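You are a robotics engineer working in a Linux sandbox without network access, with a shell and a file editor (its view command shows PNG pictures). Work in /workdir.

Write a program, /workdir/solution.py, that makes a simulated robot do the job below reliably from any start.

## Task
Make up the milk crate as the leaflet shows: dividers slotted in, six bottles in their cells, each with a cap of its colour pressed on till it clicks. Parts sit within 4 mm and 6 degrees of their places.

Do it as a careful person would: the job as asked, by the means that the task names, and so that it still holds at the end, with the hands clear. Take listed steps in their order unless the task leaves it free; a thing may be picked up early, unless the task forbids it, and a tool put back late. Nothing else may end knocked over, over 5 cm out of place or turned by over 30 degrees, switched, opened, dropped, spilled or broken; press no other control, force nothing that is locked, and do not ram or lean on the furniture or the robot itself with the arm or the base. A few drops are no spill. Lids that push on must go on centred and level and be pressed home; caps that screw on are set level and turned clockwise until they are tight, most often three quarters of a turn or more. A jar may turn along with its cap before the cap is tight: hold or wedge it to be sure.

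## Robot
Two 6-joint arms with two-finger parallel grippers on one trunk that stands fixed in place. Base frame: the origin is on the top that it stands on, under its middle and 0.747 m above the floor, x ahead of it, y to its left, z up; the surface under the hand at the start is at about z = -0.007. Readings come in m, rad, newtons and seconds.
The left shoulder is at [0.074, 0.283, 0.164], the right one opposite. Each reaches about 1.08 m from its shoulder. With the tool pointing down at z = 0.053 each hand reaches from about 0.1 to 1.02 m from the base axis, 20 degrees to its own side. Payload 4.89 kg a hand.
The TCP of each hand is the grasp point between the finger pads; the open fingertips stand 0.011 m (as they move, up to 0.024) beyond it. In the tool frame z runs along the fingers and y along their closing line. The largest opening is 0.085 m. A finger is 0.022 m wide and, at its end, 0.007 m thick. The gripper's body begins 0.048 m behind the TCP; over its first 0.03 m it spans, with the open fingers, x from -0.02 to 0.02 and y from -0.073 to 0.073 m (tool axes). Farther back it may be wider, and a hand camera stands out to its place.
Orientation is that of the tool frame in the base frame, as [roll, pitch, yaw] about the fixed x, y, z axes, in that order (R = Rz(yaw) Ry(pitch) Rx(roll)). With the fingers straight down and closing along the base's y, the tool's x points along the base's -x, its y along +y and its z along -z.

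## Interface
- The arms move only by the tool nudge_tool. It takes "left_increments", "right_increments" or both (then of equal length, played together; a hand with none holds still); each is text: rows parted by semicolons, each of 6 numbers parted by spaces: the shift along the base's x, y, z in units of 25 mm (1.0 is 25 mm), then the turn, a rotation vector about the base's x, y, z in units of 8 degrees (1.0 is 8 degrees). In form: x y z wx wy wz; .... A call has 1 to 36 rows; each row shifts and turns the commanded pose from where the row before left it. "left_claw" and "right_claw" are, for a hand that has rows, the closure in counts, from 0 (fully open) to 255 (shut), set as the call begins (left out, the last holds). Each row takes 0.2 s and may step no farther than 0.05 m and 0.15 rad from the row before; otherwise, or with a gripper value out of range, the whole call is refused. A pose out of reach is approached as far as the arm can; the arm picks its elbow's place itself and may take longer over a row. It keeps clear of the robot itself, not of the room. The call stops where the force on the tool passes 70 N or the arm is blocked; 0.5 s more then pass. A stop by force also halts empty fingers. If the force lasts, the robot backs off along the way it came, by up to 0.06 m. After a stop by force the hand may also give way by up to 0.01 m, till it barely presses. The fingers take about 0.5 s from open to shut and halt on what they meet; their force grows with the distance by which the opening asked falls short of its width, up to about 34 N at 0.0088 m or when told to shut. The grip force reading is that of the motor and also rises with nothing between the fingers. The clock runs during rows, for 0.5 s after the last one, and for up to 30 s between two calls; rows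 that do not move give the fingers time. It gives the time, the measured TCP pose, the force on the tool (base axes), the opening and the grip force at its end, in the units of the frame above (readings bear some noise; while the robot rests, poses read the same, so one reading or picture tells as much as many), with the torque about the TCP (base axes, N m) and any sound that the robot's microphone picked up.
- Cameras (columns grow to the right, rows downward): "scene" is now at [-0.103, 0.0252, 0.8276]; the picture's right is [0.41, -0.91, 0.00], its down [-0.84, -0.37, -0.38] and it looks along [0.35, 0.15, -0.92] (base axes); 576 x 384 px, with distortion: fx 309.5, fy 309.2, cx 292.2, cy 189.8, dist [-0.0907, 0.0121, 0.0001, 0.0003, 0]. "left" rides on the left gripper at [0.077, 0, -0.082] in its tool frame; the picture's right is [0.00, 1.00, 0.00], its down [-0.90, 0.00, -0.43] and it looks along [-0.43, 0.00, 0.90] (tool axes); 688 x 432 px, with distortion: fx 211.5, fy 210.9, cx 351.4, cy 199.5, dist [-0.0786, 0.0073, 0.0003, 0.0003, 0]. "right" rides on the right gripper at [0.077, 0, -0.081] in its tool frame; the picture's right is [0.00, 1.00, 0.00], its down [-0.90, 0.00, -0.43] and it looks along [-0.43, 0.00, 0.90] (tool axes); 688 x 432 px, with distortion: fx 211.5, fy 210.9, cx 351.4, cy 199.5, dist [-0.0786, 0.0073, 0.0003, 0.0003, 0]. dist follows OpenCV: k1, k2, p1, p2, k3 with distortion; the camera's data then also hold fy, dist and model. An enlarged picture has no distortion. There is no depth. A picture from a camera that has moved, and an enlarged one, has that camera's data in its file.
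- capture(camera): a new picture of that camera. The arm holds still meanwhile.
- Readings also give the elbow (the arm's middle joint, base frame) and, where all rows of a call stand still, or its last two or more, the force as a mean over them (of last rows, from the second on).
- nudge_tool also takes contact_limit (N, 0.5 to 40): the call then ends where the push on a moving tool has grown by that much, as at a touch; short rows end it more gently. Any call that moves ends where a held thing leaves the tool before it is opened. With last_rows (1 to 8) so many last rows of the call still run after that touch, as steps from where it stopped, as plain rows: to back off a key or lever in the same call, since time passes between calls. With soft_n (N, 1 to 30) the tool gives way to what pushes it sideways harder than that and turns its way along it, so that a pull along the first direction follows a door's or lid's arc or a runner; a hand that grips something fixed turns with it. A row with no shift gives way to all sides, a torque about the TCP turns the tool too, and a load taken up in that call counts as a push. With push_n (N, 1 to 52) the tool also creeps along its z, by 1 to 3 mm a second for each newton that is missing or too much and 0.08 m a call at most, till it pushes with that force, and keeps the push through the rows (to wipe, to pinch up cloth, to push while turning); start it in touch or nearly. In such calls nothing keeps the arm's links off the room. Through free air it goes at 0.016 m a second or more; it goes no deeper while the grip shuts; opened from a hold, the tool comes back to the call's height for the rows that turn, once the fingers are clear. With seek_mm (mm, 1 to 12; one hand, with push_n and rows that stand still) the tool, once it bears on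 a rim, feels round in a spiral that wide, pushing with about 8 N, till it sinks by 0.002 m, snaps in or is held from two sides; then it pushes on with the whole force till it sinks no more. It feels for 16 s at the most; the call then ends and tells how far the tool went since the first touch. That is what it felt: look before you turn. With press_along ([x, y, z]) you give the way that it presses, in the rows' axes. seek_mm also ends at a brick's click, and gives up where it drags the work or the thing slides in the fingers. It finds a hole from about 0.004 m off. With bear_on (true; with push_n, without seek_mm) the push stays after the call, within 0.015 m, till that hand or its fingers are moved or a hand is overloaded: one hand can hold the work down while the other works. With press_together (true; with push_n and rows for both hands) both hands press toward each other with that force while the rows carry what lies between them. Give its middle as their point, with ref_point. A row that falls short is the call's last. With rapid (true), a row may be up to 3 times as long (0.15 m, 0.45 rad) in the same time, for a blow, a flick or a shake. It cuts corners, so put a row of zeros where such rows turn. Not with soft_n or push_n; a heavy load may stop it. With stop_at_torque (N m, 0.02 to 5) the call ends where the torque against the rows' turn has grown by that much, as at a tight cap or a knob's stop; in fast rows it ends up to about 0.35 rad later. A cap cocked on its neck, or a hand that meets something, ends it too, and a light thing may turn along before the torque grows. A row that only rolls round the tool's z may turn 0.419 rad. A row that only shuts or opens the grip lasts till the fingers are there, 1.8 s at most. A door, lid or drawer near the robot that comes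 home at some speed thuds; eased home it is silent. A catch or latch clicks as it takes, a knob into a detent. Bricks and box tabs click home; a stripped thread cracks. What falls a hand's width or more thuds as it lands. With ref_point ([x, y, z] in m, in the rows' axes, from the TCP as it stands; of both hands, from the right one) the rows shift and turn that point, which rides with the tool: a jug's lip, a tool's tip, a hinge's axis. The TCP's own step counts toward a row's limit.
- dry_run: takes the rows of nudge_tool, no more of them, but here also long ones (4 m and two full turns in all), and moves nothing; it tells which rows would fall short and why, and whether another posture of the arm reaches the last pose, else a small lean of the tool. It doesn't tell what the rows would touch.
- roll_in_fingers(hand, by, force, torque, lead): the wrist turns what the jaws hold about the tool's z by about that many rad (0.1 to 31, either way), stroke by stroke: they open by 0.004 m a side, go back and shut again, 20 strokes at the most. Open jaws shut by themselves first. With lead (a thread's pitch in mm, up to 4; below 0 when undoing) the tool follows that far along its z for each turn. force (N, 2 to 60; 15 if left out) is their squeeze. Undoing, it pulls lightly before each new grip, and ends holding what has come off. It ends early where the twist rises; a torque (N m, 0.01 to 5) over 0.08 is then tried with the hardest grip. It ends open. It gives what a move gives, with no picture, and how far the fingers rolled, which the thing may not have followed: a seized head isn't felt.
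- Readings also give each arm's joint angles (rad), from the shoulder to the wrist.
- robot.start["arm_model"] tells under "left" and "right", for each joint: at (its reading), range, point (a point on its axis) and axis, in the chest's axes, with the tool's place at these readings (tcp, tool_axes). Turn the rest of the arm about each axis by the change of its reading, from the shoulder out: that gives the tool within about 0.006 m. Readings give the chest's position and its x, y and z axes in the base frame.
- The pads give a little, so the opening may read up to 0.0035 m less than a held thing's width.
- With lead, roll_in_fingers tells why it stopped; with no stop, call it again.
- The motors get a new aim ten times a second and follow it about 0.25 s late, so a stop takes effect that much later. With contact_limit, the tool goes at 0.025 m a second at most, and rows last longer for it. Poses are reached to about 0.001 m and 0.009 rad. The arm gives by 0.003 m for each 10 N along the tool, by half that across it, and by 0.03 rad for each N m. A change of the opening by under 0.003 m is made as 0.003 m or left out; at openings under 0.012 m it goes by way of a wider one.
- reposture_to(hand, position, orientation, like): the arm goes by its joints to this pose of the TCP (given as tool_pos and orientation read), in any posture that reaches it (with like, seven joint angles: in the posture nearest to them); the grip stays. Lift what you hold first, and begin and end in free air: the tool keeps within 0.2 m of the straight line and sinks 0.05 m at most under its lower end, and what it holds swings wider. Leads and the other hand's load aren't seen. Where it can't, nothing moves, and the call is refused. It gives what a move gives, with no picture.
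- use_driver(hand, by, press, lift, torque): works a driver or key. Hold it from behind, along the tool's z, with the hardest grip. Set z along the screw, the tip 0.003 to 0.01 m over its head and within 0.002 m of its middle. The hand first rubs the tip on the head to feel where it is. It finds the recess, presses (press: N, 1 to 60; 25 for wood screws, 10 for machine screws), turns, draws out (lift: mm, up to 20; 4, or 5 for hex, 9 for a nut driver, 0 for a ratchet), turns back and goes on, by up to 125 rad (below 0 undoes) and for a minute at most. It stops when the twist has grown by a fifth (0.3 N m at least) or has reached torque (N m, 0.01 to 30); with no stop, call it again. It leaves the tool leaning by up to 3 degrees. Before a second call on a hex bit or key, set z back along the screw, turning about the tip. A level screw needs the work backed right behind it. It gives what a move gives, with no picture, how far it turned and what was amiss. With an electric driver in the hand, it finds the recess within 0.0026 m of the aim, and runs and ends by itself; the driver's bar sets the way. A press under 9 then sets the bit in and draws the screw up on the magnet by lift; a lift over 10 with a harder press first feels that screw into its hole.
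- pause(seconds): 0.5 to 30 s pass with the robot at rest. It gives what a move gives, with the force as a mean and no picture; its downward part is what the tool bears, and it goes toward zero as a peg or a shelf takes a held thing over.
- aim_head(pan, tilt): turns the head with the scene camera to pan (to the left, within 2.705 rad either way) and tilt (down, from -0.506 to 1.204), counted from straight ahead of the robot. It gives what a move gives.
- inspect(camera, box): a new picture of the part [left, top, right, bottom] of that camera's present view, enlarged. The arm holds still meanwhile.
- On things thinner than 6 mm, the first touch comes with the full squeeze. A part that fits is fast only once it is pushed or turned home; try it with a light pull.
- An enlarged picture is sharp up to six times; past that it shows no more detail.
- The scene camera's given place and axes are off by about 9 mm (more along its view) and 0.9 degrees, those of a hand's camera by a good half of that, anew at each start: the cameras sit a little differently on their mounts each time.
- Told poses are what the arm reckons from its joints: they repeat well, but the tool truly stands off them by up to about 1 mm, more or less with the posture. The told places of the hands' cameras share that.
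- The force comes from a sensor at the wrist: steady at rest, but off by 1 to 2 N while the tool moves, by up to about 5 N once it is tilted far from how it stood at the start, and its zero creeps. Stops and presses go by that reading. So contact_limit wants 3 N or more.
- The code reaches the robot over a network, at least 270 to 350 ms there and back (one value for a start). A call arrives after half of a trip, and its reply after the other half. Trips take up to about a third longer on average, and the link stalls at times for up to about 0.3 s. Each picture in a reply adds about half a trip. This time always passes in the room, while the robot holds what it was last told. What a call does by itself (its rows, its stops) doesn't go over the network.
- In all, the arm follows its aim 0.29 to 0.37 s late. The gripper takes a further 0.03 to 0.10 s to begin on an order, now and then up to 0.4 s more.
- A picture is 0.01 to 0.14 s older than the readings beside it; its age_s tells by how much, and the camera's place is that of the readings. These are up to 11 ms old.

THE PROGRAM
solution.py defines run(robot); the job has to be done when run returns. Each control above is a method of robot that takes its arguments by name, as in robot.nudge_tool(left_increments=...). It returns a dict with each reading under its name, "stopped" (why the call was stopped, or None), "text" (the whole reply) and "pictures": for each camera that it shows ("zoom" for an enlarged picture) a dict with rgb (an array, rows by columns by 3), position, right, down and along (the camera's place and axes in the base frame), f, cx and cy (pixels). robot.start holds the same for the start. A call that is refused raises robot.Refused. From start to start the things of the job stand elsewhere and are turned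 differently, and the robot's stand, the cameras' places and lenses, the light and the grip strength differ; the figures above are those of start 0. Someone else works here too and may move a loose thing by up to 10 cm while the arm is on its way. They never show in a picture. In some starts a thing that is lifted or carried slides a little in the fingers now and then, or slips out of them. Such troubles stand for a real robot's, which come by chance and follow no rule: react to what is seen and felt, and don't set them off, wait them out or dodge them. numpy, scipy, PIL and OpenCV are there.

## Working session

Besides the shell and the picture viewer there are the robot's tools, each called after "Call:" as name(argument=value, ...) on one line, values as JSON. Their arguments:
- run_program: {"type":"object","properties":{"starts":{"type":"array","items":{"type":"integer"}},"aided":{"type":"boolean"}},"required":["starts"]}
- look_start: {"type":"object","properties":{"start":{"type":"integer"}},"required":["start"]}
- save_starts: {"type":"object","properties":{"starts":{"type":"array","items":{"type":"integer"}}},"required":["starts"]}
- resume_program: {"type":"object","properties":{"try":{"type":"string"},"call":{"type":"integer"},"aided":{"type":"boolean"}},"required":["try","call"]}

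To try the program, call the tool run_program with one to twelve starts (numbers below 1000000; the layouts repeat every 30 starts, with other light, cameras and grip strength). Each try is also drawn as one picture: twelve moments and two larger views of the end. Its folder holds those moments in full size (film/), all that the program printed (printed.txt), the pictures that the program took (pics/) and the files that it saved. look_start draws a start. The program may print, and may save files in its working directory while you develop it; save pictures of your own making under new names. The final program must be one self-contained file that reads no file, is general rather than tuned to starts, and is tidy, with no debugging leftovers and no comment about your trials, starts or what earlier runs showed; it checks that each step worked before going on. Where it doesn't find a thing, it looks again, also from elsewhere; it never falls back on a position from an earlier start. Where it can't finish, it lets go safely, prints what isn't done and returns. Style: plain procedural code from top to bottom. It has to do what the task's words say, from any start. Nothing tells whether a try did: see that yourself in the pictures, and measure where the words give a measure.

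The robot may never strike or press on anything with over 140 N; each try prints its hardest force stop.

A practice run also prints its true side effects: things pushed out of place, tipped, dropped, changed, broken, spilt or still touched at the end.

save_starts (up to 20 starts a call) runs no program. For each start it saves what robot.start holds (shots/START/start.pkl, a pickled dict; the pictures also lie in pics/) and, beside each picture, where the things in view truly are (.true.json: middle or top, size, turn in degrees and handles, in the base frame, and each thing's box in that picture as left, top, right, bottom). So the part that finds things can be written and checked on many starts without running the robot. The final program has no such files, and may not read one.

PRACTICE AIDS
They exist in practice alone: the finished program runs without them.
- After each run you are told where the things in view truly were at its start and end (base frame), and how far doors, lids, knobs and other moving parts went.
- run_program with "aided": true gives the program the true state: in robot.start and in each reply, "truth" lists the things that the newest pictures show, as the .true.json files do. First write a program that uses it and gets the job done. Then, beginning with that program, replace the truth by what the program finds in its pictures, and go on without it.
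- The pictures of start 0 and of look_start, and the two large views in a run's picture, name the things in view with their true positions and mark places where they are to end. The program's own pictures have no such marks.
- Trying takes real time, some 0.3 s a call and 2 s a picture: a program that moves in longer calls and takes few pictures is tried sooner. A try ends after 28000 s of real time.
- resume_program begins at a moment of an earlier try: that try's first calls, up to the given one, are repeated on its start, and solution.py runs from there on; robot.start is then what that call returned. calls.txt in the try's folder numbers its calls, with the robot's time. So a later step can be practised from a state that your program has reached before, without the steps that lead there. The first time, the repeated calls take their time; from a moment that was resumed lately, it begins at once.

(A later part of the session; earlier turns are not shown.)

```bash
cd /workdir && sed -n 490,930p solution.py
```

```text
# A view is a picture with its camera's pose. A field tells how well each of its pixels suits a colour.
# A pose is judged by how sharply that field falls off across the outline that the thing would have there.

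HUES = {"wood": (33, 17), "red": (0, 13), "green": (130, 45), "blue": (221, 17)}  # middle and half width, degrees
ACROSS = np.linspace(-1, 1, 6)  # where the field is read, from inside the outline to outside it
STEP = np.array([1, 1, 1, -1, -1, -1]) / 3
LINE = np.array([-1, 1, 3, 3, 1, -1]) / 6
LINKAGE = np.array([(0.0, y, z) for y in (-0.055, 0.055) for z in (-0.09, -0.035)])  # too little shows through its gaps


def new_view(job, camera, picture):
    view = SimpleNamespace(
        camera=camera, rgb=picture["rgb"], fields={}, position=np.array(picture["position"]),
        axes=np.stack([picture["right"], picture["down"], picture["along"]], 1),
        focal=np.array([picture["f"], picture.get("fy", picture["f"])]),
        middle=np.array([picture["cx"], picture["cy"]]), bulge=picture.get("dist", (0.0, 0.0))[:2])
    view.hidden = robot_shadow(job, view)
    if camera not in job.gains:
        # Most of the table is bare and grey, which tells the camera's colour cast.
        grey = table_pixels(job, view, view.rgb + 1.0)
        job.gains[camera] = np.nanmedian(grey.mean(1, keepdims=True) / grey, 0)
    return view


def robot_shadow(job, view):
    """A picture that is NaN where the robot and what it holds stand in the view and zero elsewhere."""
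    image = np.zeros(view.rgb.shape[:2], np.float32)
    balls = [(middle + share * half.max() * axes[:, np.argmax(half)], np.median(half))
             for _, middle, axes, half in MAST[1:3] for share in np.linspace(-0.9, 0.9, 30)] + [(0.04 * UP, 0.05)]
    for hand in HANDS:
        middles, radii, links = arm_balls(hand, joints_of(job, hand), hand_balls(finger_gap(job, hand)))
        balls += [*zip(middles[0], 0.9 * radii), *((np.r_[links[0][0][0, :2], z], 0.07) for z in (0.02, 0.1, 0.18))]
    position, axes = camera_pose(job, view)
    circle = np.array([heading(angle) for angle in np.arange(10) * np.pi / 5])
    for middle, radius in balls:
        ahead = (middle - position) @ axes
        if ahead[2] > radius:
            blot_out(image, pixels(view, ahead + radius * unit(np.cross(ahead, circle))))
    for hand in HANDS:
        if job.held[hand]:
            blot_out(image, project(job, view, hull_points(job, held_thing(job, hand))))
    if view.camera in HANDS:
        position, axes = tool_pose(job, view.camera)
        blot_out(image, project(job, view, position + LINKAGE @ axes.T))
    return image


def blot_out(image, corners):
    cv2.fillConvexPoly(image, cv2.convexHull(corners.round().astype(np.int32)), np.nan)


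def table_grid(job, middle, reach, step):
    x, y = (np.arange(m - r, m + r + step / 2, step) for m, r in zip(middle, reach))
    return np.stack(np.meshgrid(x, y, [job.table]), -1).reshape(-1, 3)


def table_pixels(job, view, image):
    return sample(image.astype(np.float32), project(job, view, table_grid(job, (0.3, 0.0), (0.25, 0.5), 0.01)))


def camera_pose(job, view):
    mount = job.mounts[view.camera]
    return view.position + view.axes @ mount[:3], view.axes @ turn(mount[3:])


def pixels(view, points):
    """Where points that are given in the camera's axes show in the picture."""
    flat = points[..., :2] / np.maximum(points[..., 2:], 0.002)
    square = np.minimum(flat[..., :1] ** 2 + flat[..., 1:] ** 2, 9)
    return np.clip(view.middle + view.focal * flat * (1 + square * (view.bulge[0] + view.bulge[1] * square)), -9e3, 9e3)


def project(job, view, points):
    position, axes = camera_pose(job, view)
    return pixels(view, (points - position) @ axes)


def sample(image, places):
    """The picture's values at these pixels; NaN outside it."""
    rows = np.resize(places, (len(places) // 1024 + 1, 1024, 2)).astype(np.float32)
    values = cv2.remap(image, rows, None, cv2.INTER_LINEAR, borderValue=(np.nan,) * 3)
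    return values.reshape(-1, *image.shape[2:])[:len(places)]


def field(job, view, name):
    if name not in view.fields:
        rgb = cv2.GaussianBlur(view.rgb.astype(np.float32), (0, 0), 0.7) * job.gains[view.camera]
        hue, saturation, value = cv2.split(cv2.cvtColor(rgb, cv2.COLOR_RGB2HSV))
        strength = saturation * value / (value + 20)
        if name == "paper":
            white = np.log(rgb.min(2) + 10)
            result = np.clip((white - np.nanmedian(table_pixels(job, view, white))) / 0.4, 0, 1)
        elif name == "glass":
            slope = cv2.morphologyEx(np.log(rgb + 10), cv2.MORPH_GRADIENT, np.ones((3, 3)))
            result = np.minimum(slope.max(2) / 0.25, 1)
        elif name == "dark line":
            width = int(np.clip(view.focal[0] / 60, 2, 15)) * 2 + 1
            result = np.minimum(cv2.morphologyEx(np.log(value + 15), cv2.MORPH_BLACKHAT, np.ones((width, width))), 1)
        elif name == "plywood":  # the dividers are lighter and yellower than the rack
            result = np.clip(rgb @ [-0.02, 0.05, -0.03], 0, 1) * field(job, view, "wood")
        elif name == "light wood":
            light = cv2.morphologyEx(np.log(value + 10), cv2.MORPH_TOPHAT, np.ones((19, 19)))
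            result = np.minimum(light / 0.6, 1) * field(job, view, "wood")
        else:
            middle, half = HUES[name]
            off = np.abs((hue - middle + 180) % 360 - 180)
            result = np.clip((half - off) / 5 + 0.5, 0, 1) * np.clip((strength - 0.08) / 0.28, 0, 1)
        view.fields[name] = result.astype(np.float32)
    return view.fields[name]


def edges_of(solid, profile=STEP):
    """A solid's edges in short pieces: middle, extent, the normals of the two faces that meet there, profile."""
    is_round, middle, axes, half = solid
    if is_round:
        corners = np.array([half[0] * 1.006 * heading(angle) for angle in np.arange(24) * np.pi / 12])
    else:
        corners = np.array([(1, 1, 0), (-1, 1, 0), (-1, -1, 0), (1, -1, 0)]) * half
    following = np.roll(corners, -1, 0)
    sides, rise = unit(np.cross(following - corners, UP)), half[2] * UP
    pieces = []
    for a, b, side, last_side in zip(corners, following, sides, np.roll(sides, 1, 0)):
        for start, end, face in ((a + rise, b + rise, UP), (a - rise, b - rise, -UP), (a - rise, a + rise, last_side)):
            count = int(6 * np.linalg.norm(end - start) / max(*half, 0.06)) + 1
            extent = (end - start) / count
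            pieces += [np.r_[middle + axes @ (start + (i + 0.5) * extent), axes @ extent, axes @ side, axes @ face,
                             profile] for i in range(count)]
    return np.array(pieces)


def contrast(view, image, edges, positions, axes, margin):
    """For each pose, in the camera's axes: how well the field suits the outline, and what share of that is seen."""
    points, extents, first, second = (edges[:, i:i + 3] for i in (0, 3, 6, 9))
    eyes = -np.einsum("ni,nij->nj", positions, axes)
    a, b = (eyes @ normals.T - np.sum(points * normals, 1) for normals in (first, second))
    pose, piece = np.nonzero(a * b < 0)
    rays = points[piece] - eyes[pose]
    outward = unit(first[piece] * np.abs(b[pose, piece, None]) + second[piece] * np.abs(a[pose, piece, None]))
    lengths = np.linalg.norm(np.cross(extents[piece], unit(rays)), axis=1)
    on, beside = (pixels(view, np.einsum("nij,nj->ni", axes[pose], r)) for r in (rays, rays + margin * outward))
    values = sample(image, (on[:, None] + ACROSS[:, None] * (beside - on)[:, None]).reshape(-1, 2))
    drops = np.sum(values.reshape(-1, len(ACROSS)) * edges[piece, 12:], 1)
    shares = lengths / np.bincount(pose, lengths, len(eyes))[pose]
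    return [np.bincount(pose, shares * part, len(eyes)) for part in (np.nan_to_num(drops), np.isfinite(drops))]


def scores(job, views, images, edges, positions, axes, margin):
    """For each pose in the base frame: the contrast along all that the views see of its outline."""
    axes = np.broadcast_to(axes, (len(positions), 3, 3))
    poses = [camera_pose(job, view) for view in views]
    total, seen = np.sum([contrast(view, image, edges, (positions - place) @ frame, frame.T @ axes, margin)
                          for view, image, (place, frame) in zip(views, images, poses)], 0)
    return pooled(total, seen, len(views))


def pooled(total, seen, count):
    """A mean over what was seen in so many views, drawn toward zero where that is little."""
    return total / (0.75 * seen + 0.25 * np.sqrt(count))


def best_fit(merit, spread, margins):
    """The offsets, of about this spread, at which merit(offsets, margin) peaks; found by narrowing random draws."""
    chance, spread = np.random.default_rng(0), np.array(spread, float)
    free = np.count_nonzero(spread)
    best, steps = 0 * spread, np.diag(spread)
    for margin in np.r_[np.geomspace(*margins, 4 + 2 * free), [margins[1]] * free]:
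        draws = chance.normal(size=(15 * free, len(steps) + len(spread)))
        draws = draws @ np.r_[steps, np.diag(spread) * 0.1 * margin / margins[0]]
        trials = best + np.r_[draws, -draws]
        far = np.sum((trials / np.maximum(spread, 1e-9)) ** 2, 1)
        leaders = trials[np.argsort(0.001 * far - merit(trials, margin))[:6 * free]]
        best, steps = leaders.mean(0), (leaders - best) / np.sqrt(len(leaders))
    return best, merit(best[None], margins[1])[0]


# ---------------------------------------------------------------- finding things

TABLE_MIDDLE, TABLE_REACH = np.array([0.25, 0.0]), np.array([0.5, 0.8])
LABEL = drum(BOTTLE_RADIUS, 0.026, 0.096)
RACK_SEATS = (("long divider", RACK_PITCH), ("short divider", 0.0), ("short divider", -RACK_PITCH))
MOUTH = edges_of(drum(0.0163, BOTTLE_HEIGHT - 0.0001, BOTTLE_HEIGHT), LINE)
BARE_GLASS = np.r_[edges_of(drum(0.0275, 0.001, 0.1), LINE), edges_of(drum(0.0175, 0.122, 0.145), LINE)]
BARE_GLASS = BARE_GLASS[(BARE_GLASS[:, 2] < 0.026) | (BARE_GLASS[:, 2] > 0.125)]
USUAL_SCORE = {"leaflet": 0.35, "crate": 0.75, "rack": 0.4, "bottle": 0.65, "cap": 0.85}
SLOTS = {"long divider": [(-CELL / 2, 0.0, 0.0555), (CELL / 2, 0.0, 0.0555)], "short divider": [(0.0, 0.0, 0.0185)]}


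def rack_outline(seats):
    return np.concatenate([edges_of(block([0.12, 0.12, WALL]))] +
                          [edges_of(block(BOARDS[kind], WALL, seat)) for kind, seat in seats])


def outlines():
    """For each kind, the edges of its coloured part."""
    edges = {kind: edges_of(solids[0]) for kind, solids in SOLIDS.items()}
    edges["rack"] = rack_outline(RACK_SEATS)
    edges["leaflet"] = np.r_[edges["leaflet"], edges_of(sheet(0.39, 0.065, 0.0, 0.06), -STEP),
                             edges_of(sheet(0.39, 0.05, 0.0, 0.19), -STEP)]  # the two rows of drawings
    edges["bottle"] = np.r_[edges_of(LABEL), edges_of(drum(BOTTLE_RADIUS, 0.096, 0.1), -STEP)[1::3]]
    return edges


def hull_points(job, thing):
    edges = job.outlines[thing.kind]
    return in_base(thing, edges[:, :3] + 0.002 * edges[:, 6:9])


def attitudes(kind):
    """The ways that a thing can rest on the table, as (offset of its frame, axes)."""
    count = {"leaflet": 48, "rack": 24, "crate": 12, "bottle": 1, "cap": 1}[kind]
    ways = [(np.zeros(3), turn(-i * 2 * np.pi / max(count, 24) * UP)) for i in range(count)]
    if kind == "leaflet":
        return [(offset, axes) for offset, axes in ways if axes[0, 1] > 0.45]
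    if kind == "bottle":
        ways += [(BOTTLE_RADIUS * UP - axes @ LABEL[1], axes) for axes in HALF_CIRCLE @ ON_ITS_SIDE]
    return ways


def unexplained(job, views, colour, *but):
    """The fields of a colour, without what the robot and the known things cover, but for these and what is in them."""
    images = [field(job, view, colour) + view.hidden for view in views]
    for thing in job.things:
        if not any(other is thing or other is thing.home and colour == "wood" for other in but):
            for view, image in zip(views, images):
                blot_out(image, project(job, view, hull_points(job, thing)))
    return images


def mouths(job, view, places):
    """How clearly a bottle's mouth, a thin dark ring, shows near each place at a standing bottle's height."""
    step = 0.002
    if "rings" not in view.fields:
        grid = table_grid(job, TABLE_MIDDLE, TABLE_REACH, step)
        light = cv2.GaussianBlur(np.log(view.rgb.mean(2, dtype=np.float32) + 10), (0, 0), 0.6)
        flat = sample(light, project(job, view, grid + BOTTLE_HEIGHT * UP)).reshape(-1, len(np.unique(grid[:, 0])))
        rings = 0
        for angle in np.arange(20) * np.pi / 10:
            inside, on, outside = (np.roll(flat, np.round(radius / step * heading(angle)[:2]).astype(int), (1, 0))
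                                   for radius in (0.0115, 0.0163, 0.021))
            rings += np.nan_to_num(np.clip((np.minimum(inside, outside) - on) / 0.12, -0.5, 1)) / 20
        view.fields["rings"] = np.mean([cv2.dilate(rings, np.ones((n, n))) for n in (3, 7, 11, 17)], 0)
    return (sample(view.fields["rings"], (places[:, :2] - TABLE_MIDDLE + TABLE_REACH) / step) +
            sample(view.hidden, project(job, view, places + BOTTLE_HEIGHT * UP)))


def likeness(job, views, images, kind, positions, axes, margin=0.012):
    """How well the views show such a thing at each position: about 1 where it is there."""
    result = scores(job, views, images, job.outlines[kind], positions, axes, margin) / USUAL_SCORE[kind]
    if kind == "bottle" and axes[2, 2] > 0.9:
        rings = [mouths(job, view, positions) for view in views]
        return 1.2 * result + 0.6 * pooled(np.nansum(rings, 0), np.isfinite(rings).sum(0), len(views))
    return result


def candidates(job, views, images, kind, colour, places):
    """The few poses on the table that best suit a thing of this kind."""
    found, kept = [], []
    middles = places + {"cap": 0.01, "bottle": 0.04, "crate": 0.05, "rack": 0.02}.get(kind, 0) * UP
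    hints = [sample(cv2.blur(cv2.dilate(np.nan_to_num(image), np.ones((5, 5))), (9, 9)) + 0 * image,
                    project(job, view, middles)) for view, image in zip(views, images)]
    hints = pooled(np.nansum(hints, 0), np.isfinite(hints).sum(0), len(views))
    places = places[np.argsort(-hints)[:min(800 if colour in ("wood", "paper") else 200, np.sum(hints > 0.05))]]
    for offset, axes in attitudes(kind) if len(places) else ():
        merit = likeness(job, views, images, kind, places + offset, axes, 0.018)
        found += [(merit[i], places[i], offset, axes) for i in np.argsort(-merit)[:100]]
    for _, place, offset, axes in sorted(found, key=lambda pose: -pose[0]):
        if len(kept) < 8 and all(np.linalg.norm(place - other) > 0.035 for other, _ in kept):
            kept.append((place, new_thing(kind, place + offset, axes, colour)))
    return [thing for _, thing in kept]


def refine(job, cues, start, spread, margins, frame=LEVEL):
    """The score and the pose that best suit the cues (views, fields, edges), within a spread of shifts and turns."""
    position, axes = start
    pivot = axes @ cues[0][2][:, :3].mean(0)

    def poses(offsets):
        turns = turn(offsets[..., 3:] @ frame.T)
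        return position + offsets[..., :3] @ frame.T + pivot - turns @ pivot, turns @ axes

    def merit(offsets, margin):
        return sum(scores(job, *cue, *poses(offsets), margin) for cue in cues)

    offset, score = best_fit(merit, spread, margins)
    return score, poses(offset)


def settle(job, views, images, thing):
    """Refines a candidate's pose. The rack and a lying bottle look much alike four ways; a second cue tells which."""
    lying, edges = is_lying_bottle(thing), job.outlines[thing.kind]
    second = ("glass", BARE_GLASS) if lying else ("plywood", edges) if thing.kind == "rack" else None
    middle, fits = in_base(thing, LABEL[1]), []
    for spin in turn(np.arange(4 if second else 1)[:, None] * np.pi / 2 * UP):
        start = middle + spin @ (thing.position - middle), spin @ thing.axes
        score, (position, axes) = refine(job, [(views, images, edges)], start,
                                         [0.004, 0.004, 0, 0, 0, 0.2 if lying else 0.1],
                                         (0.015, 0.003 if lying else 0.008))
        if second:
            others = [field(job, view, second[0]) + view.hidden for view in views]
            score += scores(job, views, others, second[1], position[None], axes, 0.006)[0]
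        fits.append((score, (position, axes)))
    shift(job, thing, *max(fits, key=lambda fit: fit[0])[1])


def find(job, views, colour, kinds, places, least):
    """Adds to the known things those of these kinds that the views show at one of the places, the clearest first."""
    kinds, images = list(kinds), unexplained(job, views, colour)
    places = places[solid_distance(places + 0.03 * UP, solids_of(job.things) + MAST) > 0.01]
    options = [thing for kind in sorted(set(kinds)) for thing in candidates(job, views, images, kind, colour, places)]
    while options:
        merits = [likeness(job, views, images, thing.kind, thing.position[None], thing.axes)[0] for thing in options]
        if max(merits) < least:
            break
        thing = options[np.argmax(merits)]
        settle(job, views, images, thing)
        job.things.append(thing)
        kinds.remove(thing.kind)
        images = unexplained(job, views, colour)
        options = [other for other in options if other.kind in kinds and
                   solid_distance(middle_of(other), solids_of([thing])) > 0.012]


def find_board(job, views, board, reach):
    """Finds a fallen divider round about its place, however it lies or leans. Tells whether it was found."""
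    images = unexplained(job, views, "plywood", board, known(job, "rack"), known(job, "leaflet"))
    cue, middle = (views, images, job.outlines[board.kind]), SOLIDS[board.kind][0][1]
    places, guesses = table_grid(job, middle_of(board)[:2], (reach, reach), 0.015), []
    for spin, lean in itertools.product(HALF_CIRCLE, np.arange(-2, 4) * np.pi / 6):
        axes = spin @ turn([lean, 0.0, 0.0])
        positions = places + (0.016 + 0.028 * np.cos(lean) ** 2) * UP - axes @ middle
        merit = scores(job, *cue, positions, axes, 0.018)
        guesses.append((merit.max(), (positions[np.argmax(merit)], axes)))
    fits = [refine(job, [cue], pose, [0.008] * 3 + [0.15] * 3, (0.015, 0.002))
            for _, pose in sorted(guesses, key=lambda guess: -guess[0])[:12]]
    score, (position, axes) = max(fits, key=lambda fit: fit[0])
    if score < 0.13:
        return False
    slots = np.concatenate([edges_of((False, np.array(slot), LEVEL, np.array([0.0002, 0.0002, 0.0175])), LINE)
                            for slot in SLOTS[board.kind]])
    # The slots tell which edge is its top, unless it still stands.
    positions, axes = np.array([position, position + 2 * axes @ middle]), axes @ [LEVEL, UPSIDE_DOWN]
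    way = np.argmax(axes[:, 2, 2] ** 5 - scores(job, views, images, slots, positions, axes, 0.008))
    board.position, board.axes = positions[way], axes[way]
    return True


def shift(job, thing, position, axes):
    """Gives the thing a new pose; what stands in it goes along."""
    if thing.kind == "crate" and axes[:, 0] @ thing.axes[:, 0] < 0:
        axes = turn(np.pi * UP) @ axes
    spin = axes @ thing.axes.T
    for other in job.things:
        if other.home is thing:
            other.position, other.axes = position + spin @ (other.position - thing.position), spin @ other.axes
    thing.position, thing.axes = position, axes


def find_again(job, views, thing, least):
    """Looks for a known thing round about its place. Tells whether it was found."""
    things = job.things
    job.things = [other for other in things if other is not thing and other.home is not thing]
    count = len(job.things)
    find(job, views, thing.colour, [thing.kind], table_grid(job, middle_of(thing)[:2], (0.12, 0.12), 0.01), least)
    found, job.things = job.things[count:], things
    if found:
        shift(job, thing, found[0].position, found[0].axes)
    return bool(found)


def keep_track(job, views):
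    """Follows the loose things whose places are in view and empty, and that clearly show nearby."""
    for thing in job.things:
        if thing.home is None and thing.kind not in ("leaflet", *BOARDS):
            images = unexplained(job, views, thing.colour, thing)
            in_view = max(np.isfinite(sample(image, project(job, view, hull_points(job, thing)))).mean()
                          for view, image in zip(views, images))
            here = likeness(job, views, images, thing.kind, thing.position[None], thing.axes)[0]
            if here < 0.35 and in_view > 0.6:
                find_again(job, views, thing, 0.55 + max(here, 0))


def landmarks(job, thing):
    """The edges that best tell a thing's pose from near by, for each field that they show in."""
    if thing.kind == "bottle" and is_upright(thing):
        # In the crate the label is hidden.
        return {"dark line": MOUTH} if thing.home else {"dark line": MOUTH, thing.colour: job.outlines["bottle"]}
    if thing.kind in BOARDS and thing.home:
        length, thickness, height = BOARDS[thing.kind]
        return {"light wood": edges_of(block([length, thickness, 0.0001], height))}
    return {thing.colour: job.outlines[thing.kind]}


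def measure(job, views, thing):
    """Fits the pose of a thing that is seen from near by. Tells whether it is where it was taken to be."""
    cues = [(views, unexplained(job, views, name, thing) if name == "wood" else [field(job, v, name) for v in views],
             edges) for name, edges in landmarks(job, thing).items()]
    if thing.kind in BOARDS:
        freedom = [0, 0.004, 0, 0, 0, 0.1], (0.006, 0.002), thing.axes
    else:
        is_round = thing.colour != "wood" and is_upright(thing)
        freedom = [0.004, 0.004, 0, 0, 0, 0 if is_round else 0.04], (0.012, 0.002)
    score, pose = refine(job, cues, (thing.position, thing.axes), *freedom)
    found = score > {"rack": 0.12, "crate": 0.15}.get(thing.kind, 0.17 + 0.05 * len(cues))
    if found:
        shift(job, thing, *pose)
    return found


def calibrate(job, views, crate, height_doubt):
    """Fits how a camera sits on its mount, and the crate's pose with it, to that camera's close-ups of the crate."""
    corners, seen = CRATE * [(x, y, 1) for x in (-0.5, 0.5) for y in (-0.5, 0.5)], []
    for view in views:
        cues = [([view], [field(job, view, "wood") + view.hidden], job.outlines["crate"])]
        _, pose = refine(job, cues, (crate.position, crate.axes), [0.008] * 3 + [0, 0, 0.04], (0.025, 0.003))
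        score, pose = refine(job, cues, pose, [0.001] * 3 + [0.01] * 3, (0.003, 0.001))
        if score > 0.2:
            seen.append((view, project(job, view, pose[0] + corners @ pose[1].T)))

    def misses(x):
        points = crate.position + x[6:9] + corners @ (turn(x[9] * UP) @ crate.axes).T
        result = [x[:3] / 0.01, x[3:6] / 0.015, [x[8] / height_doubt]]
        for view, places in seen:
            ahead = ((points - view.position) @ view.axes - x[:3]) @ turn(x[3:6])
            result.append(((pixels(view, ahead) - places) / view.focal * ahead[:, 2:] / 0.0005).ravel())
        return np.concatenate(result)

    fit = least_squares(misses, np.zeros(10), loss="soft_l1", x_scale=0.001)
    if len(seen) < 4 or np.abs(fit.fun).mean() > 2:
        return False
    job.mounts[views[0].camera] = fit.x[:6]
    shift(job, crate, crate.position + fit.x[6:9], turn(fit.x[9] * UP) @ crate.axes)
    return True


# ---------------------------------------------------------------- choosing grips
# A hold is the pose of a thing in the tool frame. A grip is a hand, a hold, and the tool poses that lead to it.

WIDTH = {"long divider": 0.004, "short divider": 0.004, "bottle": 2 * NECK_RADIUS, "cap": 2 * CAP_RADIUS}
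CRUISE = 0.18  # over the table: higher than all that stands on it
HOVER, STAND_OFF = 0.06, 0.13  # back along the fingers: from a thing at rest, and from one in the other hand
```

```bash
cd /workdir && sed -n 930,1280p solution.py
```

```text
def new_hold(pinch, width, depth, tilt=0.0, cost=0.0, attitude=None):
    """The pads pinch this point of the thing, `depth` behind their tips. With an attitude it is only a makeshift."""
    axes = tool_axes(0.0, tilt).T @ (LEVEL if attitude is None else attitude)
    return SimpleNamespace(position=(tip_length(width) - depth) * UP - axes @ pinch, axes=axes, width=width, cost=cost,
                           makeshift=attitude is not None)


def usual_hold(kind, tilt=0.0):
    if kind in BOARDS:
        # A short divider is held off its middle, where it crosses the long one.
        return new_hold([0.0 if kind == "long divider" else -0.022, 0.0, 0.056], WIDTH[kind], 0.02)
    if kind == "bottle":
        return new_hold(0.135 * UP, WIDTH[kind], 0.012, tilt, 4 * abs(tilt))
    pinch = 0.0075 * UP + 0.006 * np.sign(tilt) * tool_axes(0.0, tilt)[:, 0]
    return new_hold(pinch, WIDTH[kind], 0.005 - 0.004 * abs(tilt), tilt, 4 * abs(tilt))


def holds_for(thing):
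    if is_fallen_board(thing):
        length, thickness, height = BOARDS[thing.kind]
        end, lean = length / 2 - 0.01, np.clip(np.arcsin(thing.axes[2, 2]), -0.5, 0.5)
        by_edges = [new_hold([x, 0.0, height / 2], height * np.cos(roll), depth + abs(height / 2 * np.sin(roll)), 0.0,
                             3 - 200 * depth + 10 * abs(x) + abs(roll), turn([np.pi / 2 - roll, 0.0, 0.0]))
                    for x in (-end, -0.03, 0.03, end) for depth in (0.009, 0.005) for roll in (0, lean / 2, lean)]
        by_end = [new_hold([-side * end, 0.0, height / 2 + 0.025 * np.cos(swing)], thickness, 0.01, 0.0, 2,
                           turn([0.0, side * swing, 0.0])) for side in (-1, 1) for swing in np.arange(0, 3, 0.3)]
        return [usual_hold(thing.kind)] + by_edges + by_end
    if thing.kind in BOARDS:
        return [usual_hold(thing.kind)]
    if thing.kind == "cap":
        return [usual_hold("cap", tilt) for tilt in (0, 0.25, -0.25, 0.5, -0.5, 0.75, -0.75)]
    if is_upright(thing):
        return [usual_hold("bottle", tilt) for tilt in (0, 0.3, -0.3, 0.6, -0.6, 0.9, -0.9, 1.2)]
    return [new_hold(0.08 * UP, 2 * BOTTLE_RADIUS, 0.014, tilt, 4 * abs(tilt + 1)) for tilt in (-1, -0.8, -1.25, -1.5)]


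def tool_poses(kind, position, axes, hold):
    """The tool poses at which the held thing has this pose, or one that is alike."""
    spins = np.arange(0, 2 * np.pi - 0.01, np.pi if kind in BOARDS else np.pi / 12)
    tool = axes @ turn(spins[:, None] * UP) @ hold.axes.T
    return position - tool @ hold.position, tool


def clearance(job, hand, positions, axes, balls, solids):
    """For each tool pose the least room to the things about; -1 where the arm can't take that pose."""
    joints = inverse(hand, positions, axes)
    result = np.full(len(joints), -1.0)
    least, most = swing_range(hand, joints_of(job, hand)[0], solids)
    able = within_limits(joints) & (joints[:, 0] > least) & (joints[:, 0] < most)
    if able.any():
        room, spare = room_left(hand, joints[able], balls, solids, job.table - 0.02)
        room[:, :len(LINK_OF_BALL)] -= 0.008
        result[able] = np.where(spare.min(1) > 0, np.minimum(room, 0.008 + spare).min(1), -1.0)
    return result


def distrust(job, hand, joints):
    """A cost for arm poses that are like those in which something has gone wrong."""
    return sum(np.maximum(2 - 3 * effort(snag, joints), 0) for snag in job.snags[hand])


def obstacles(job, thing, home):
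    """The solids that the hand has to keep off while it takes this thing out of a home, or sets it in."""
    others = without(job.things, thing)
    if thing.kind not in BOARDS:
        return solids_of(others)
    if home:
        return solids_of([other for other in others if other is not home and other.home is not home])
    # The fingertips have to come down to what a fallen divider lies on.
    beds = [block([3.0, 3.0, 0.1], job.table - 0.1), *solids_of([other for other in others if other.kind == "rack"])]
    return (solids_of([other for other in others if other.kind != "rack"]) +
            [(is_round, middle - 0.005 * UP, axes, half) for is_round, middle, axes, half in beds])


def highest(job, hand, position, axes, balls, solids, most):
    """The highest place, up to `most` above this one, that the tool can go straight up to."""
    line = position + np.linspace(0, max(most, 0), 12)[:, None] * UP
    room = clearance(job, hand, line, axes, balls, solids)
    return line[max(np.sum(np.cumprod(room > min(room[0] - 0.002, 0.004))) - 1, 0)]


def rise(job, hand, height):
    """Goes straight up to this height, or as near to it as the arm can."""
    position, axes = job.aim[hand]
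    top = highest(job, hand, position, axes, riding_balls(job, hand), [], height - position[2])
    if top[2] > position[2] + 0.002:
        glide(job, hand, top)


def grips_on(job, thing, holds):
    """The grips with these holds that have room at the thing, the best first."""
    grips, solids = [], obstacles(job, thing, thing.home)
    for hand, hold in itertools.product(job.calibrated, holds):
        opening = min(hold.width + 0.022, FULL_GAP)
        positions, axes = tool_poses(thing.kind, thing.position, thing.axes, hold)
        offsets = [0, -0.5 * HOVER * axes[..., 2], -HOVER * axes[..., 2], 0.03 * UP]
        room = np.min([clearance(job, hand, positions + offset, axes, hand_balls(opening), solids)
                       for offset in offsets], 0)
        joints = inverse(hand, positions, axes)
        able = (room > 0.003) & ((np.abs(axes[:, 2, 1]) < 0.15) | (thing.kind in BOARDS))
        costs = (hold.cost + 100 * np.maximum(0.018 - room, 0) + distrust(job, hand, joints)
                 + 0.3 * effort(joints_of(job, hand), joints) + np.maximum(1.2 - joints[:, 2], 0))
        grips += [SimpleNamespace(thing=thing, hand=hand, hold=hold, opening=opening, position=positions[i],
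                                  axes=axes[i], cost=costs[i]) for i in np.flatnonzero(able)]
    return sorted(grips, key=lambda grip: grip.cost)


def settings(job, grip, goal, start):
    """The tool poses that set the held thing at the goal, the best first, each with the place to come down from."""
    thing, hand, hold = grip.thing, grip.hand, grip.hold
    positions, axes = tool_poses(thing.kind, goal.position, goal.axes, hold)
    over = positions + (CRUISE - WALL if goal.home else 0.1) * UP
    if goal.home and thing.kind == "cap":
        over = positions - 0.09 * axes[..., 2]  # back along the fingers it leaves the camera a view of the mouth
    elif goal.home and axes[0, 2, 0] < 0:
        over -= axes[..., 2] * [0.14, 0.14, 0.0]  # a camera that looks outward has to stand back to see the crate
    balls, solids = hand_balls(hold.width + 0.011), obstacles(job, thing, goal.home)
    room = np.min([clearance(job, hand, at, axes, balls, solids)
                   for at in (positions + 0.03 * UP, *np.linspace(positions, over, 4))], 0)
    joints = inverse(hand, positions, axes)
    costs = 100 * np.maximum(0.015 - room, 0) + 0.5 * effort(start, joints) + distrust(job, hand, joints)
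    if thing.kind == "bottle":
        # The fingers open across the crate, where the walls stand firm; the short dividers would swing aside.
        costs += 8 * np.abs(axes[:, :, 1] @ goal.axes[:, 0])
    return [(positions[i], axes[i], over[i]) for i in np.argsort(costs) if room[i] > 0.002]


def meetings(job, grip, start):
    """Ways to pass the held divider to the other hand in the air: the giver's tool pose and the taker's grip."""
    thing, hands, holds = grip.thing, (grip.hand, OTHER[grip.hand]), (grip.hold, usual_hold(grip.thing.kind))
    gaps, solids = (grip.opening, holds[1].width + 0.022), obstacles(job, thing, None)
    chance, count = np.random.default_rng(0), 3000
    places = chance.normal([0.28, 0.0, 0.38], [0.07, 0.12, 0.05], (count, 3))
    attitude = Rotation.from_quat(chance.normal(size=(count, 4))).as_matrix()
    spins = np.pi * chance.integers(2, size=count)
    axes = [attitude @ holds[0].axes.T, attitude @ turn(spins[:, None] * UP) @ holds[1].axes.T]
    positions = [places - a @ hold.position for a, hold in zip(axes, holds)]
    room = np.min([clearance(job, hand, p - back * a[..., 2], a, hand_balls(gap), solids)
                   for hand, p, a, gap in zip(hands, positions, axes, gaps) for back in (0, STAND_OFF)], 0)
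    joints, ways = [inverse(*pose) for pose in zip(hands, positions, axes)], []
    for i in np.flatnonzero(room > 0.04):
        (first, first_radii, _), (second, second_radii, _) = (
            arm_balls(hand, q[i], hand_balls(gap)) for hand, q, gap in zip(hands, joints, gaps))
        apart = np.min(np.linalg.norm(first[0][:, None] - second[0], axis=2) - first_radii[:, None] - second_radii)
        if apart > 0.008:
            cost = effort(start, joints[0][i]) + effort(joints_of(job, hands[1]), joints[1][i]) - 50 * min(apart, 0.03)
            ways.append((positions[0][i], axes[0][i], SimpleNamespace(
                thing=thing, hand=hands[1], hold=holds[1], opening=gaps[1], position=positions[1][i], axes=axes[1][i],
                cost=cost + abs(joints[0][i, 4] - np.pi / 2) + abs(joints[1][i, 4] - np.pi / 2))))
    return sorted(ways, key=lambda way: way[2].cost)


def lookout(job, grip):
    """Where the hand comes from to a grip, and looks at the thing first."""
    hover, solids = grip.position - HOVER * grip.axes[:, 2], obstacles(job, grip.thing, grip.thing.home)
    return highest(job, grip.hand, hover, grip.axes, hand_balls(grip.opening), solids,
                   job.table + CRUISE + 0.025 - hover[2])


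def can_carry(job, grip, goal):
    """Whether the hand has a free way to the grip and on to the goal. Notes where it comes from and lifts to."""
    hand, thing = grip.hand, grip.thing
    balls, near = hand_balls(grip.opening), obstacles(job, thing, thing.home)
    loaded = np.r_[hand_balls(grip.hold.width), load_balls(thing.kind, grip.hold)]
    grip.lookout = lookout(job, grip)
    grip.onward = highest(job, hand, grip.position, grip.axes, loaded, near,
                          max(job.table + CRUISE - thing.position[2], 0.03))
    poses = inverse(hand, np.array([grip.lookout, grip.position, grip.onward]), grip.axes)
    ends = meetings(job, grip, poses[2]) if grip.hold.makeshift else settings(job, grip, goal, poses[2])
    if (not ends or grip.onward[2] < grip.position[2] + 0.015 or
            plan_way(job, hand, joints_of(job, hand), poses, balls, solids_of(job.things)) is None):
        return False
    if grip.hold.makeshift:
        return OTHER[hand] in job.calibrated
    position, axes, over = ends[0]
    others = solids_of(without(job.things, thing))
    return plan_way(job, hand, poses[2], inverse(hand, np.array([over, position]), axes), loaded, others) is not None


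def choose_grip(job, errands):
    """The best grip that serves one of the errands (thing, place), with its place; None where there is none."""
    options = [(grip, place) for thing, place in errands for grip in grips_on(job, thing, holds_for(thing))]
    options.sort(key=lambda option: option[0].cost - urgency(option[0].thing))
    return next(((grip, place) for grip, place in options if can_carry(job, grip, goal_of(job, place))), None)


def choose_draw(job, bottle):
    """A grip on a lying bottle that draws it over the table to where it can be stood up; None where there is none."""
    holds = [new_hold(height * UP, 2 * radius, 0.014, side * tilt, abs(tilt - 1.5))
             for height, radius in ((0.018, BOTTLE_RADIUS), (0.08, BOTTLE_RADIUS), (0.135, NECK_RADIUS))
             for side in (-1, 1) for tilt in (1.1, 1.5, 1.9, 2.3)]
    grips, solids, body = grips_on(job, bottle, holds), obstacles(job, bottle, None), load_balls("bottle", bottle)
    for distance, angle in itertools.product((0.1, 0.2), np.arange(12) * np.pi / 6):
        way = np.outer(np.linspace(0, distance, 15), heading(angle))
        spot = new_thing("bottle", bottle.position + way[-1], bottle.axes, bottle.colour)
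        room = np.min(solid_distance(body[:, :3] + way[:, None], solids + MAST + BASE_PLATES) - body[:, 3], 1)
        is_free = room.min() > min(room[0] - 0.001, 0.008) and room[-1] > 0.025
        on_table = np.all(np.abs(middle_of(spot)[:2] - TABLE_MIDDLE) < TABLE_REACH - 0.08)
        if not (is_free and on_table and len(grips_on(job, spot, holds_for(spot))) > 1):
            continue
        for grip in grips:
            room = clearance(job, grip.hand, grip.position + way, grip.axes, hand_balls(grip.opening), solids)
            if room.min() > 0.003:
                grip.lookout, grip.onward = lookout(job, grip), grip.position + way[-1]
                return grip
    return None


def urgency(thing):
    """A bottle that stands within the sweep of a shoulder hinders that arm, so it goes first."""
    distance = min(np.linalg.norm((thing.position - SHOULDER * MIRROR[hand])[:2]) for hand in HANDS)
    return 100 * max(0.25 - distance, 0) if thing.kind == "bottle" and is_upright(thing) else 0.0


# ---------------------------------------------------------------- looking round

COLUMNS = {"blue": -CELL, "green": 0.0, "red": CELL}  # along the crate, as the leaflet has them
STOCK = [("paper", ["leaflet"]), ("wood", ["crate"]), ("wood", ["rack"]),
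         *((colour, ["bottle", "cap"] * 2) for colour in COLUMNS)]
LOOKING_HEIGHT = 0.38
VANTAGES = (((0.46, -0.12), np.pi, 0.4), ((0.14, -0.1), -np.pi / 2, 0.3), ((0.25, -0.66), np.pi / 2, 0.45))
# Close-ups of the crate, as the tool's turn, its tilt and its distance.
CLOSE_UPS = ((-1.6, -0.5, 0.22), (-1.6, 0, 0.3), (-1.6, 0, 0.09), (1.6, 0, 0.09), (1.6, 0, 0.3), (1.6, -0.5, 0.22))


def look(job, camera):
    return new_view(job, camera, job.robot.capture(camera=camera)["pictures"][camera])


def look_closely(job, view, things):
    """An enlarged view of the part where these things show."""
    points = [in_base(thing, edges[:, :3]) for thing in things for edges in landmarks(job, thing).values()]
    places = np.clip(project(job, view, np.concatenate(points)), 14, np.subtract(view.rgb.shape[1::-1], 14))
    box = np.r_[places.min(0) - 14, places.max(0) + 14]
    reply = job.robot.inspect(camera=view.camera, box=[int(side) for side in box])
    return new_view(job, view.camera, reply["pictures"]["zoom"])


def known(job, kind):
    return next((thing for thing in job.things if thing.kind == kind), None)


def missing(job, colour, kinds):
    things = job.things + [grip.thing for grip in job.held.values() if grip]
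    return list((Counter(kinds) - Counter(thing.kind for thing in things if thing.colour == colour)).elements())


def take_stock(job, views, least):
    """Finds in the views what is not known yet. Tells whether all is known then."""
    for colour, kinds in STOCK:
        wanted = missing(job, colour, kinds)
        if not wanted:
            continue
        if colour == "paper":
            places = table_grid(job, (0.45, 0.0), (0.25, 0.4), 0.015)
        elif colour == "wood":
            places = table_grid(job, (0.35, 0.0), (0.3, 0.55), 0.015)
        else:
            places = table_grid(job, TABLE_MIDDLE, TABLE_REACH - 0.03, 0.01)
        find(job, views, colour, wanted, places, least)
        rack = known(job, "rack")
        if rack and wanted == ["rack"]:
            job.things += [new_thing(kind, in_base(rack, [0.0, seat, WALL]), rack.axes, home=rack)
                           for kind, seat in RACK_SEATS]
    return not any(missing(job, *entry) for entry in STOCK)


def overview(job):
    """Views of the whole table. The shoulders don't turn for them, since a bottle may stand unseen in their sweep."""
    free = [hand for hand in HANDS if not job.held[hand]]
    for hand in free:
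        rise(job, hand, LOOKING_HEIGHT)
        travel(job, hand, *forward(hand, [joints_of(job, hand)[0], -0.2, 1.63, 1.18, np.pi / 2, 0.0])[:2], FULL_GAP)
    views = [look(job, camera) for camera in job.mounts]
    for hand, target in itertools.product(free, ((0.0, -0.5, 0.0), (0.1, 0.2, 0.0))):
        knuckle = job.aim[hand][0] - HAND * job.aim[hand][1][:, 2]
        way = target * MIRROR[hand] - knuckle
        axes = tool_axes(np.arctan2(way[1], way[0]), 0.75)
        if travel(job, hand, knuckle + HAND * axes[:, 2], axes):
            views.append(look(job, hand))
    return views


def search(job, least=0.4):
    """Looks from more and more places till all things are known. Returns the views."""
    views = overview(job)
    keep_track(job, views)
    complete = take_stock(job, views, least)
    for (place, yaw, tilt), hand in itertools.product(VANTAGES, HANDS):
        pose = [*place, LOOKING_HEIGHT] * MIRROR[hand], tool_axes(yaw * MIRROR[hand][1], tilt)
        if not complete and not job.held[hand] and travel(job, hand, *pose):
            views += [look(job, hand), look(job, "scene")]
            complete = take_stock(job, views, least) or take_stock(job, views[-2:], 0.55)
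    return views


def trace_board(job, board):
    """Looks at a fallen divider from several sides to learn how it lies. Tells whether it was found."""
    spot, views = np.r_[middle_of(board)[:2], job.table + 0.03], []
    hands = sorted(job.calibrated, key=lambda hand: np.linalg.norm(spot - SHOULDER * MIRROR[hand]))
    for yaw, tilt in ((1.6, 0.0), (2.3, -0.3), (np.pi, 0.4), (4.0, -0.3), (4.7, 0.0), (0.0, -0.2)):
        axes = tool_axes(yaw, tilt)
        position = spot - axes @ [-0.045, 0, 0.17]
        hand = next((hand for hand in hands if travel(job, hand, position, axes, FULL_GAP)), None)
        if hand:
            views.append(look(job, hand))
    return bool(views) and any(find_board(job, views, board, reach) for reach in (0.15, 0.3))


def calibrate_hand(job, hand):
    """Takes the close-ups of the crate that tell how this hand's camera sits. Returns the wide views from there."""
    crate, views, close_ups = known(job, "crate"), [], []
    top = in_base(crate, CRATE[2] * UP)
    swing = inverse(hand, top, tool_axes(np.pi))[0]
    for spin, tilt, distance in CLOSE_UPS:
        axes = tool_axes(np.pi + MIRROR[hand][1] * (swing + spin), tilt)
        if any(travel(job, hand, top - (distance + more) * axes[:, 2], axes, FULL_GAP) for more in (0, 0.04, 0.08)):
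            views.append(look(job, hand))
            close_ups.append(look_closely(job, views[-1], [crate]))
    if close_ups and calibrate(job, close_ups, crate, 0.0005 if job.calibrated else 0.01):
        job.calibrated.append(hand)
        for thing in job.things:
            if crate is not thing and crate is not thing.home:
                thing.position = thing.position + (crate.position[2] - job.table) * UP
        job.table = crate.position[2]
    return views


def survey(job):
    """Finds all things roughly, calibrates the hands' cameras, and then finds them anew in all that was seen."""
    job.reading = job.robot.aim_head(pan=0.0, tilt=1.2)
    views = search(job, 0.25)
    rack = known(job, "rack")
    if known(job, "crate") and rack:
        for hand in HANDS:
            views += calibrate_hand(job, hand)
        settle(job, views, unexplained(job, views, "wood", rack), rack)
        job.things = [thing for thing in job.things if thing.colour not in COLUMNS]
        if not take_stock(job, views, 0.35):
            search(job)


# ---------------------------------------------------------------- taking and setting
# A place is a pose in the frame of its home, the crate or the rack; without a home it is a pose on the table.

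CAP_SEAT = 0.136  # the foot of a cap that is home, over the foot of its bottle
PRESS_GAP = 0.016
# Heights over its seat at which a thing meets the first and the last edge, and under which it counts as in.
ENTRY = {"cap": (0.01, 0.01, 0.0055), "bottle": (0.074, 0.058, 0.015)}
```

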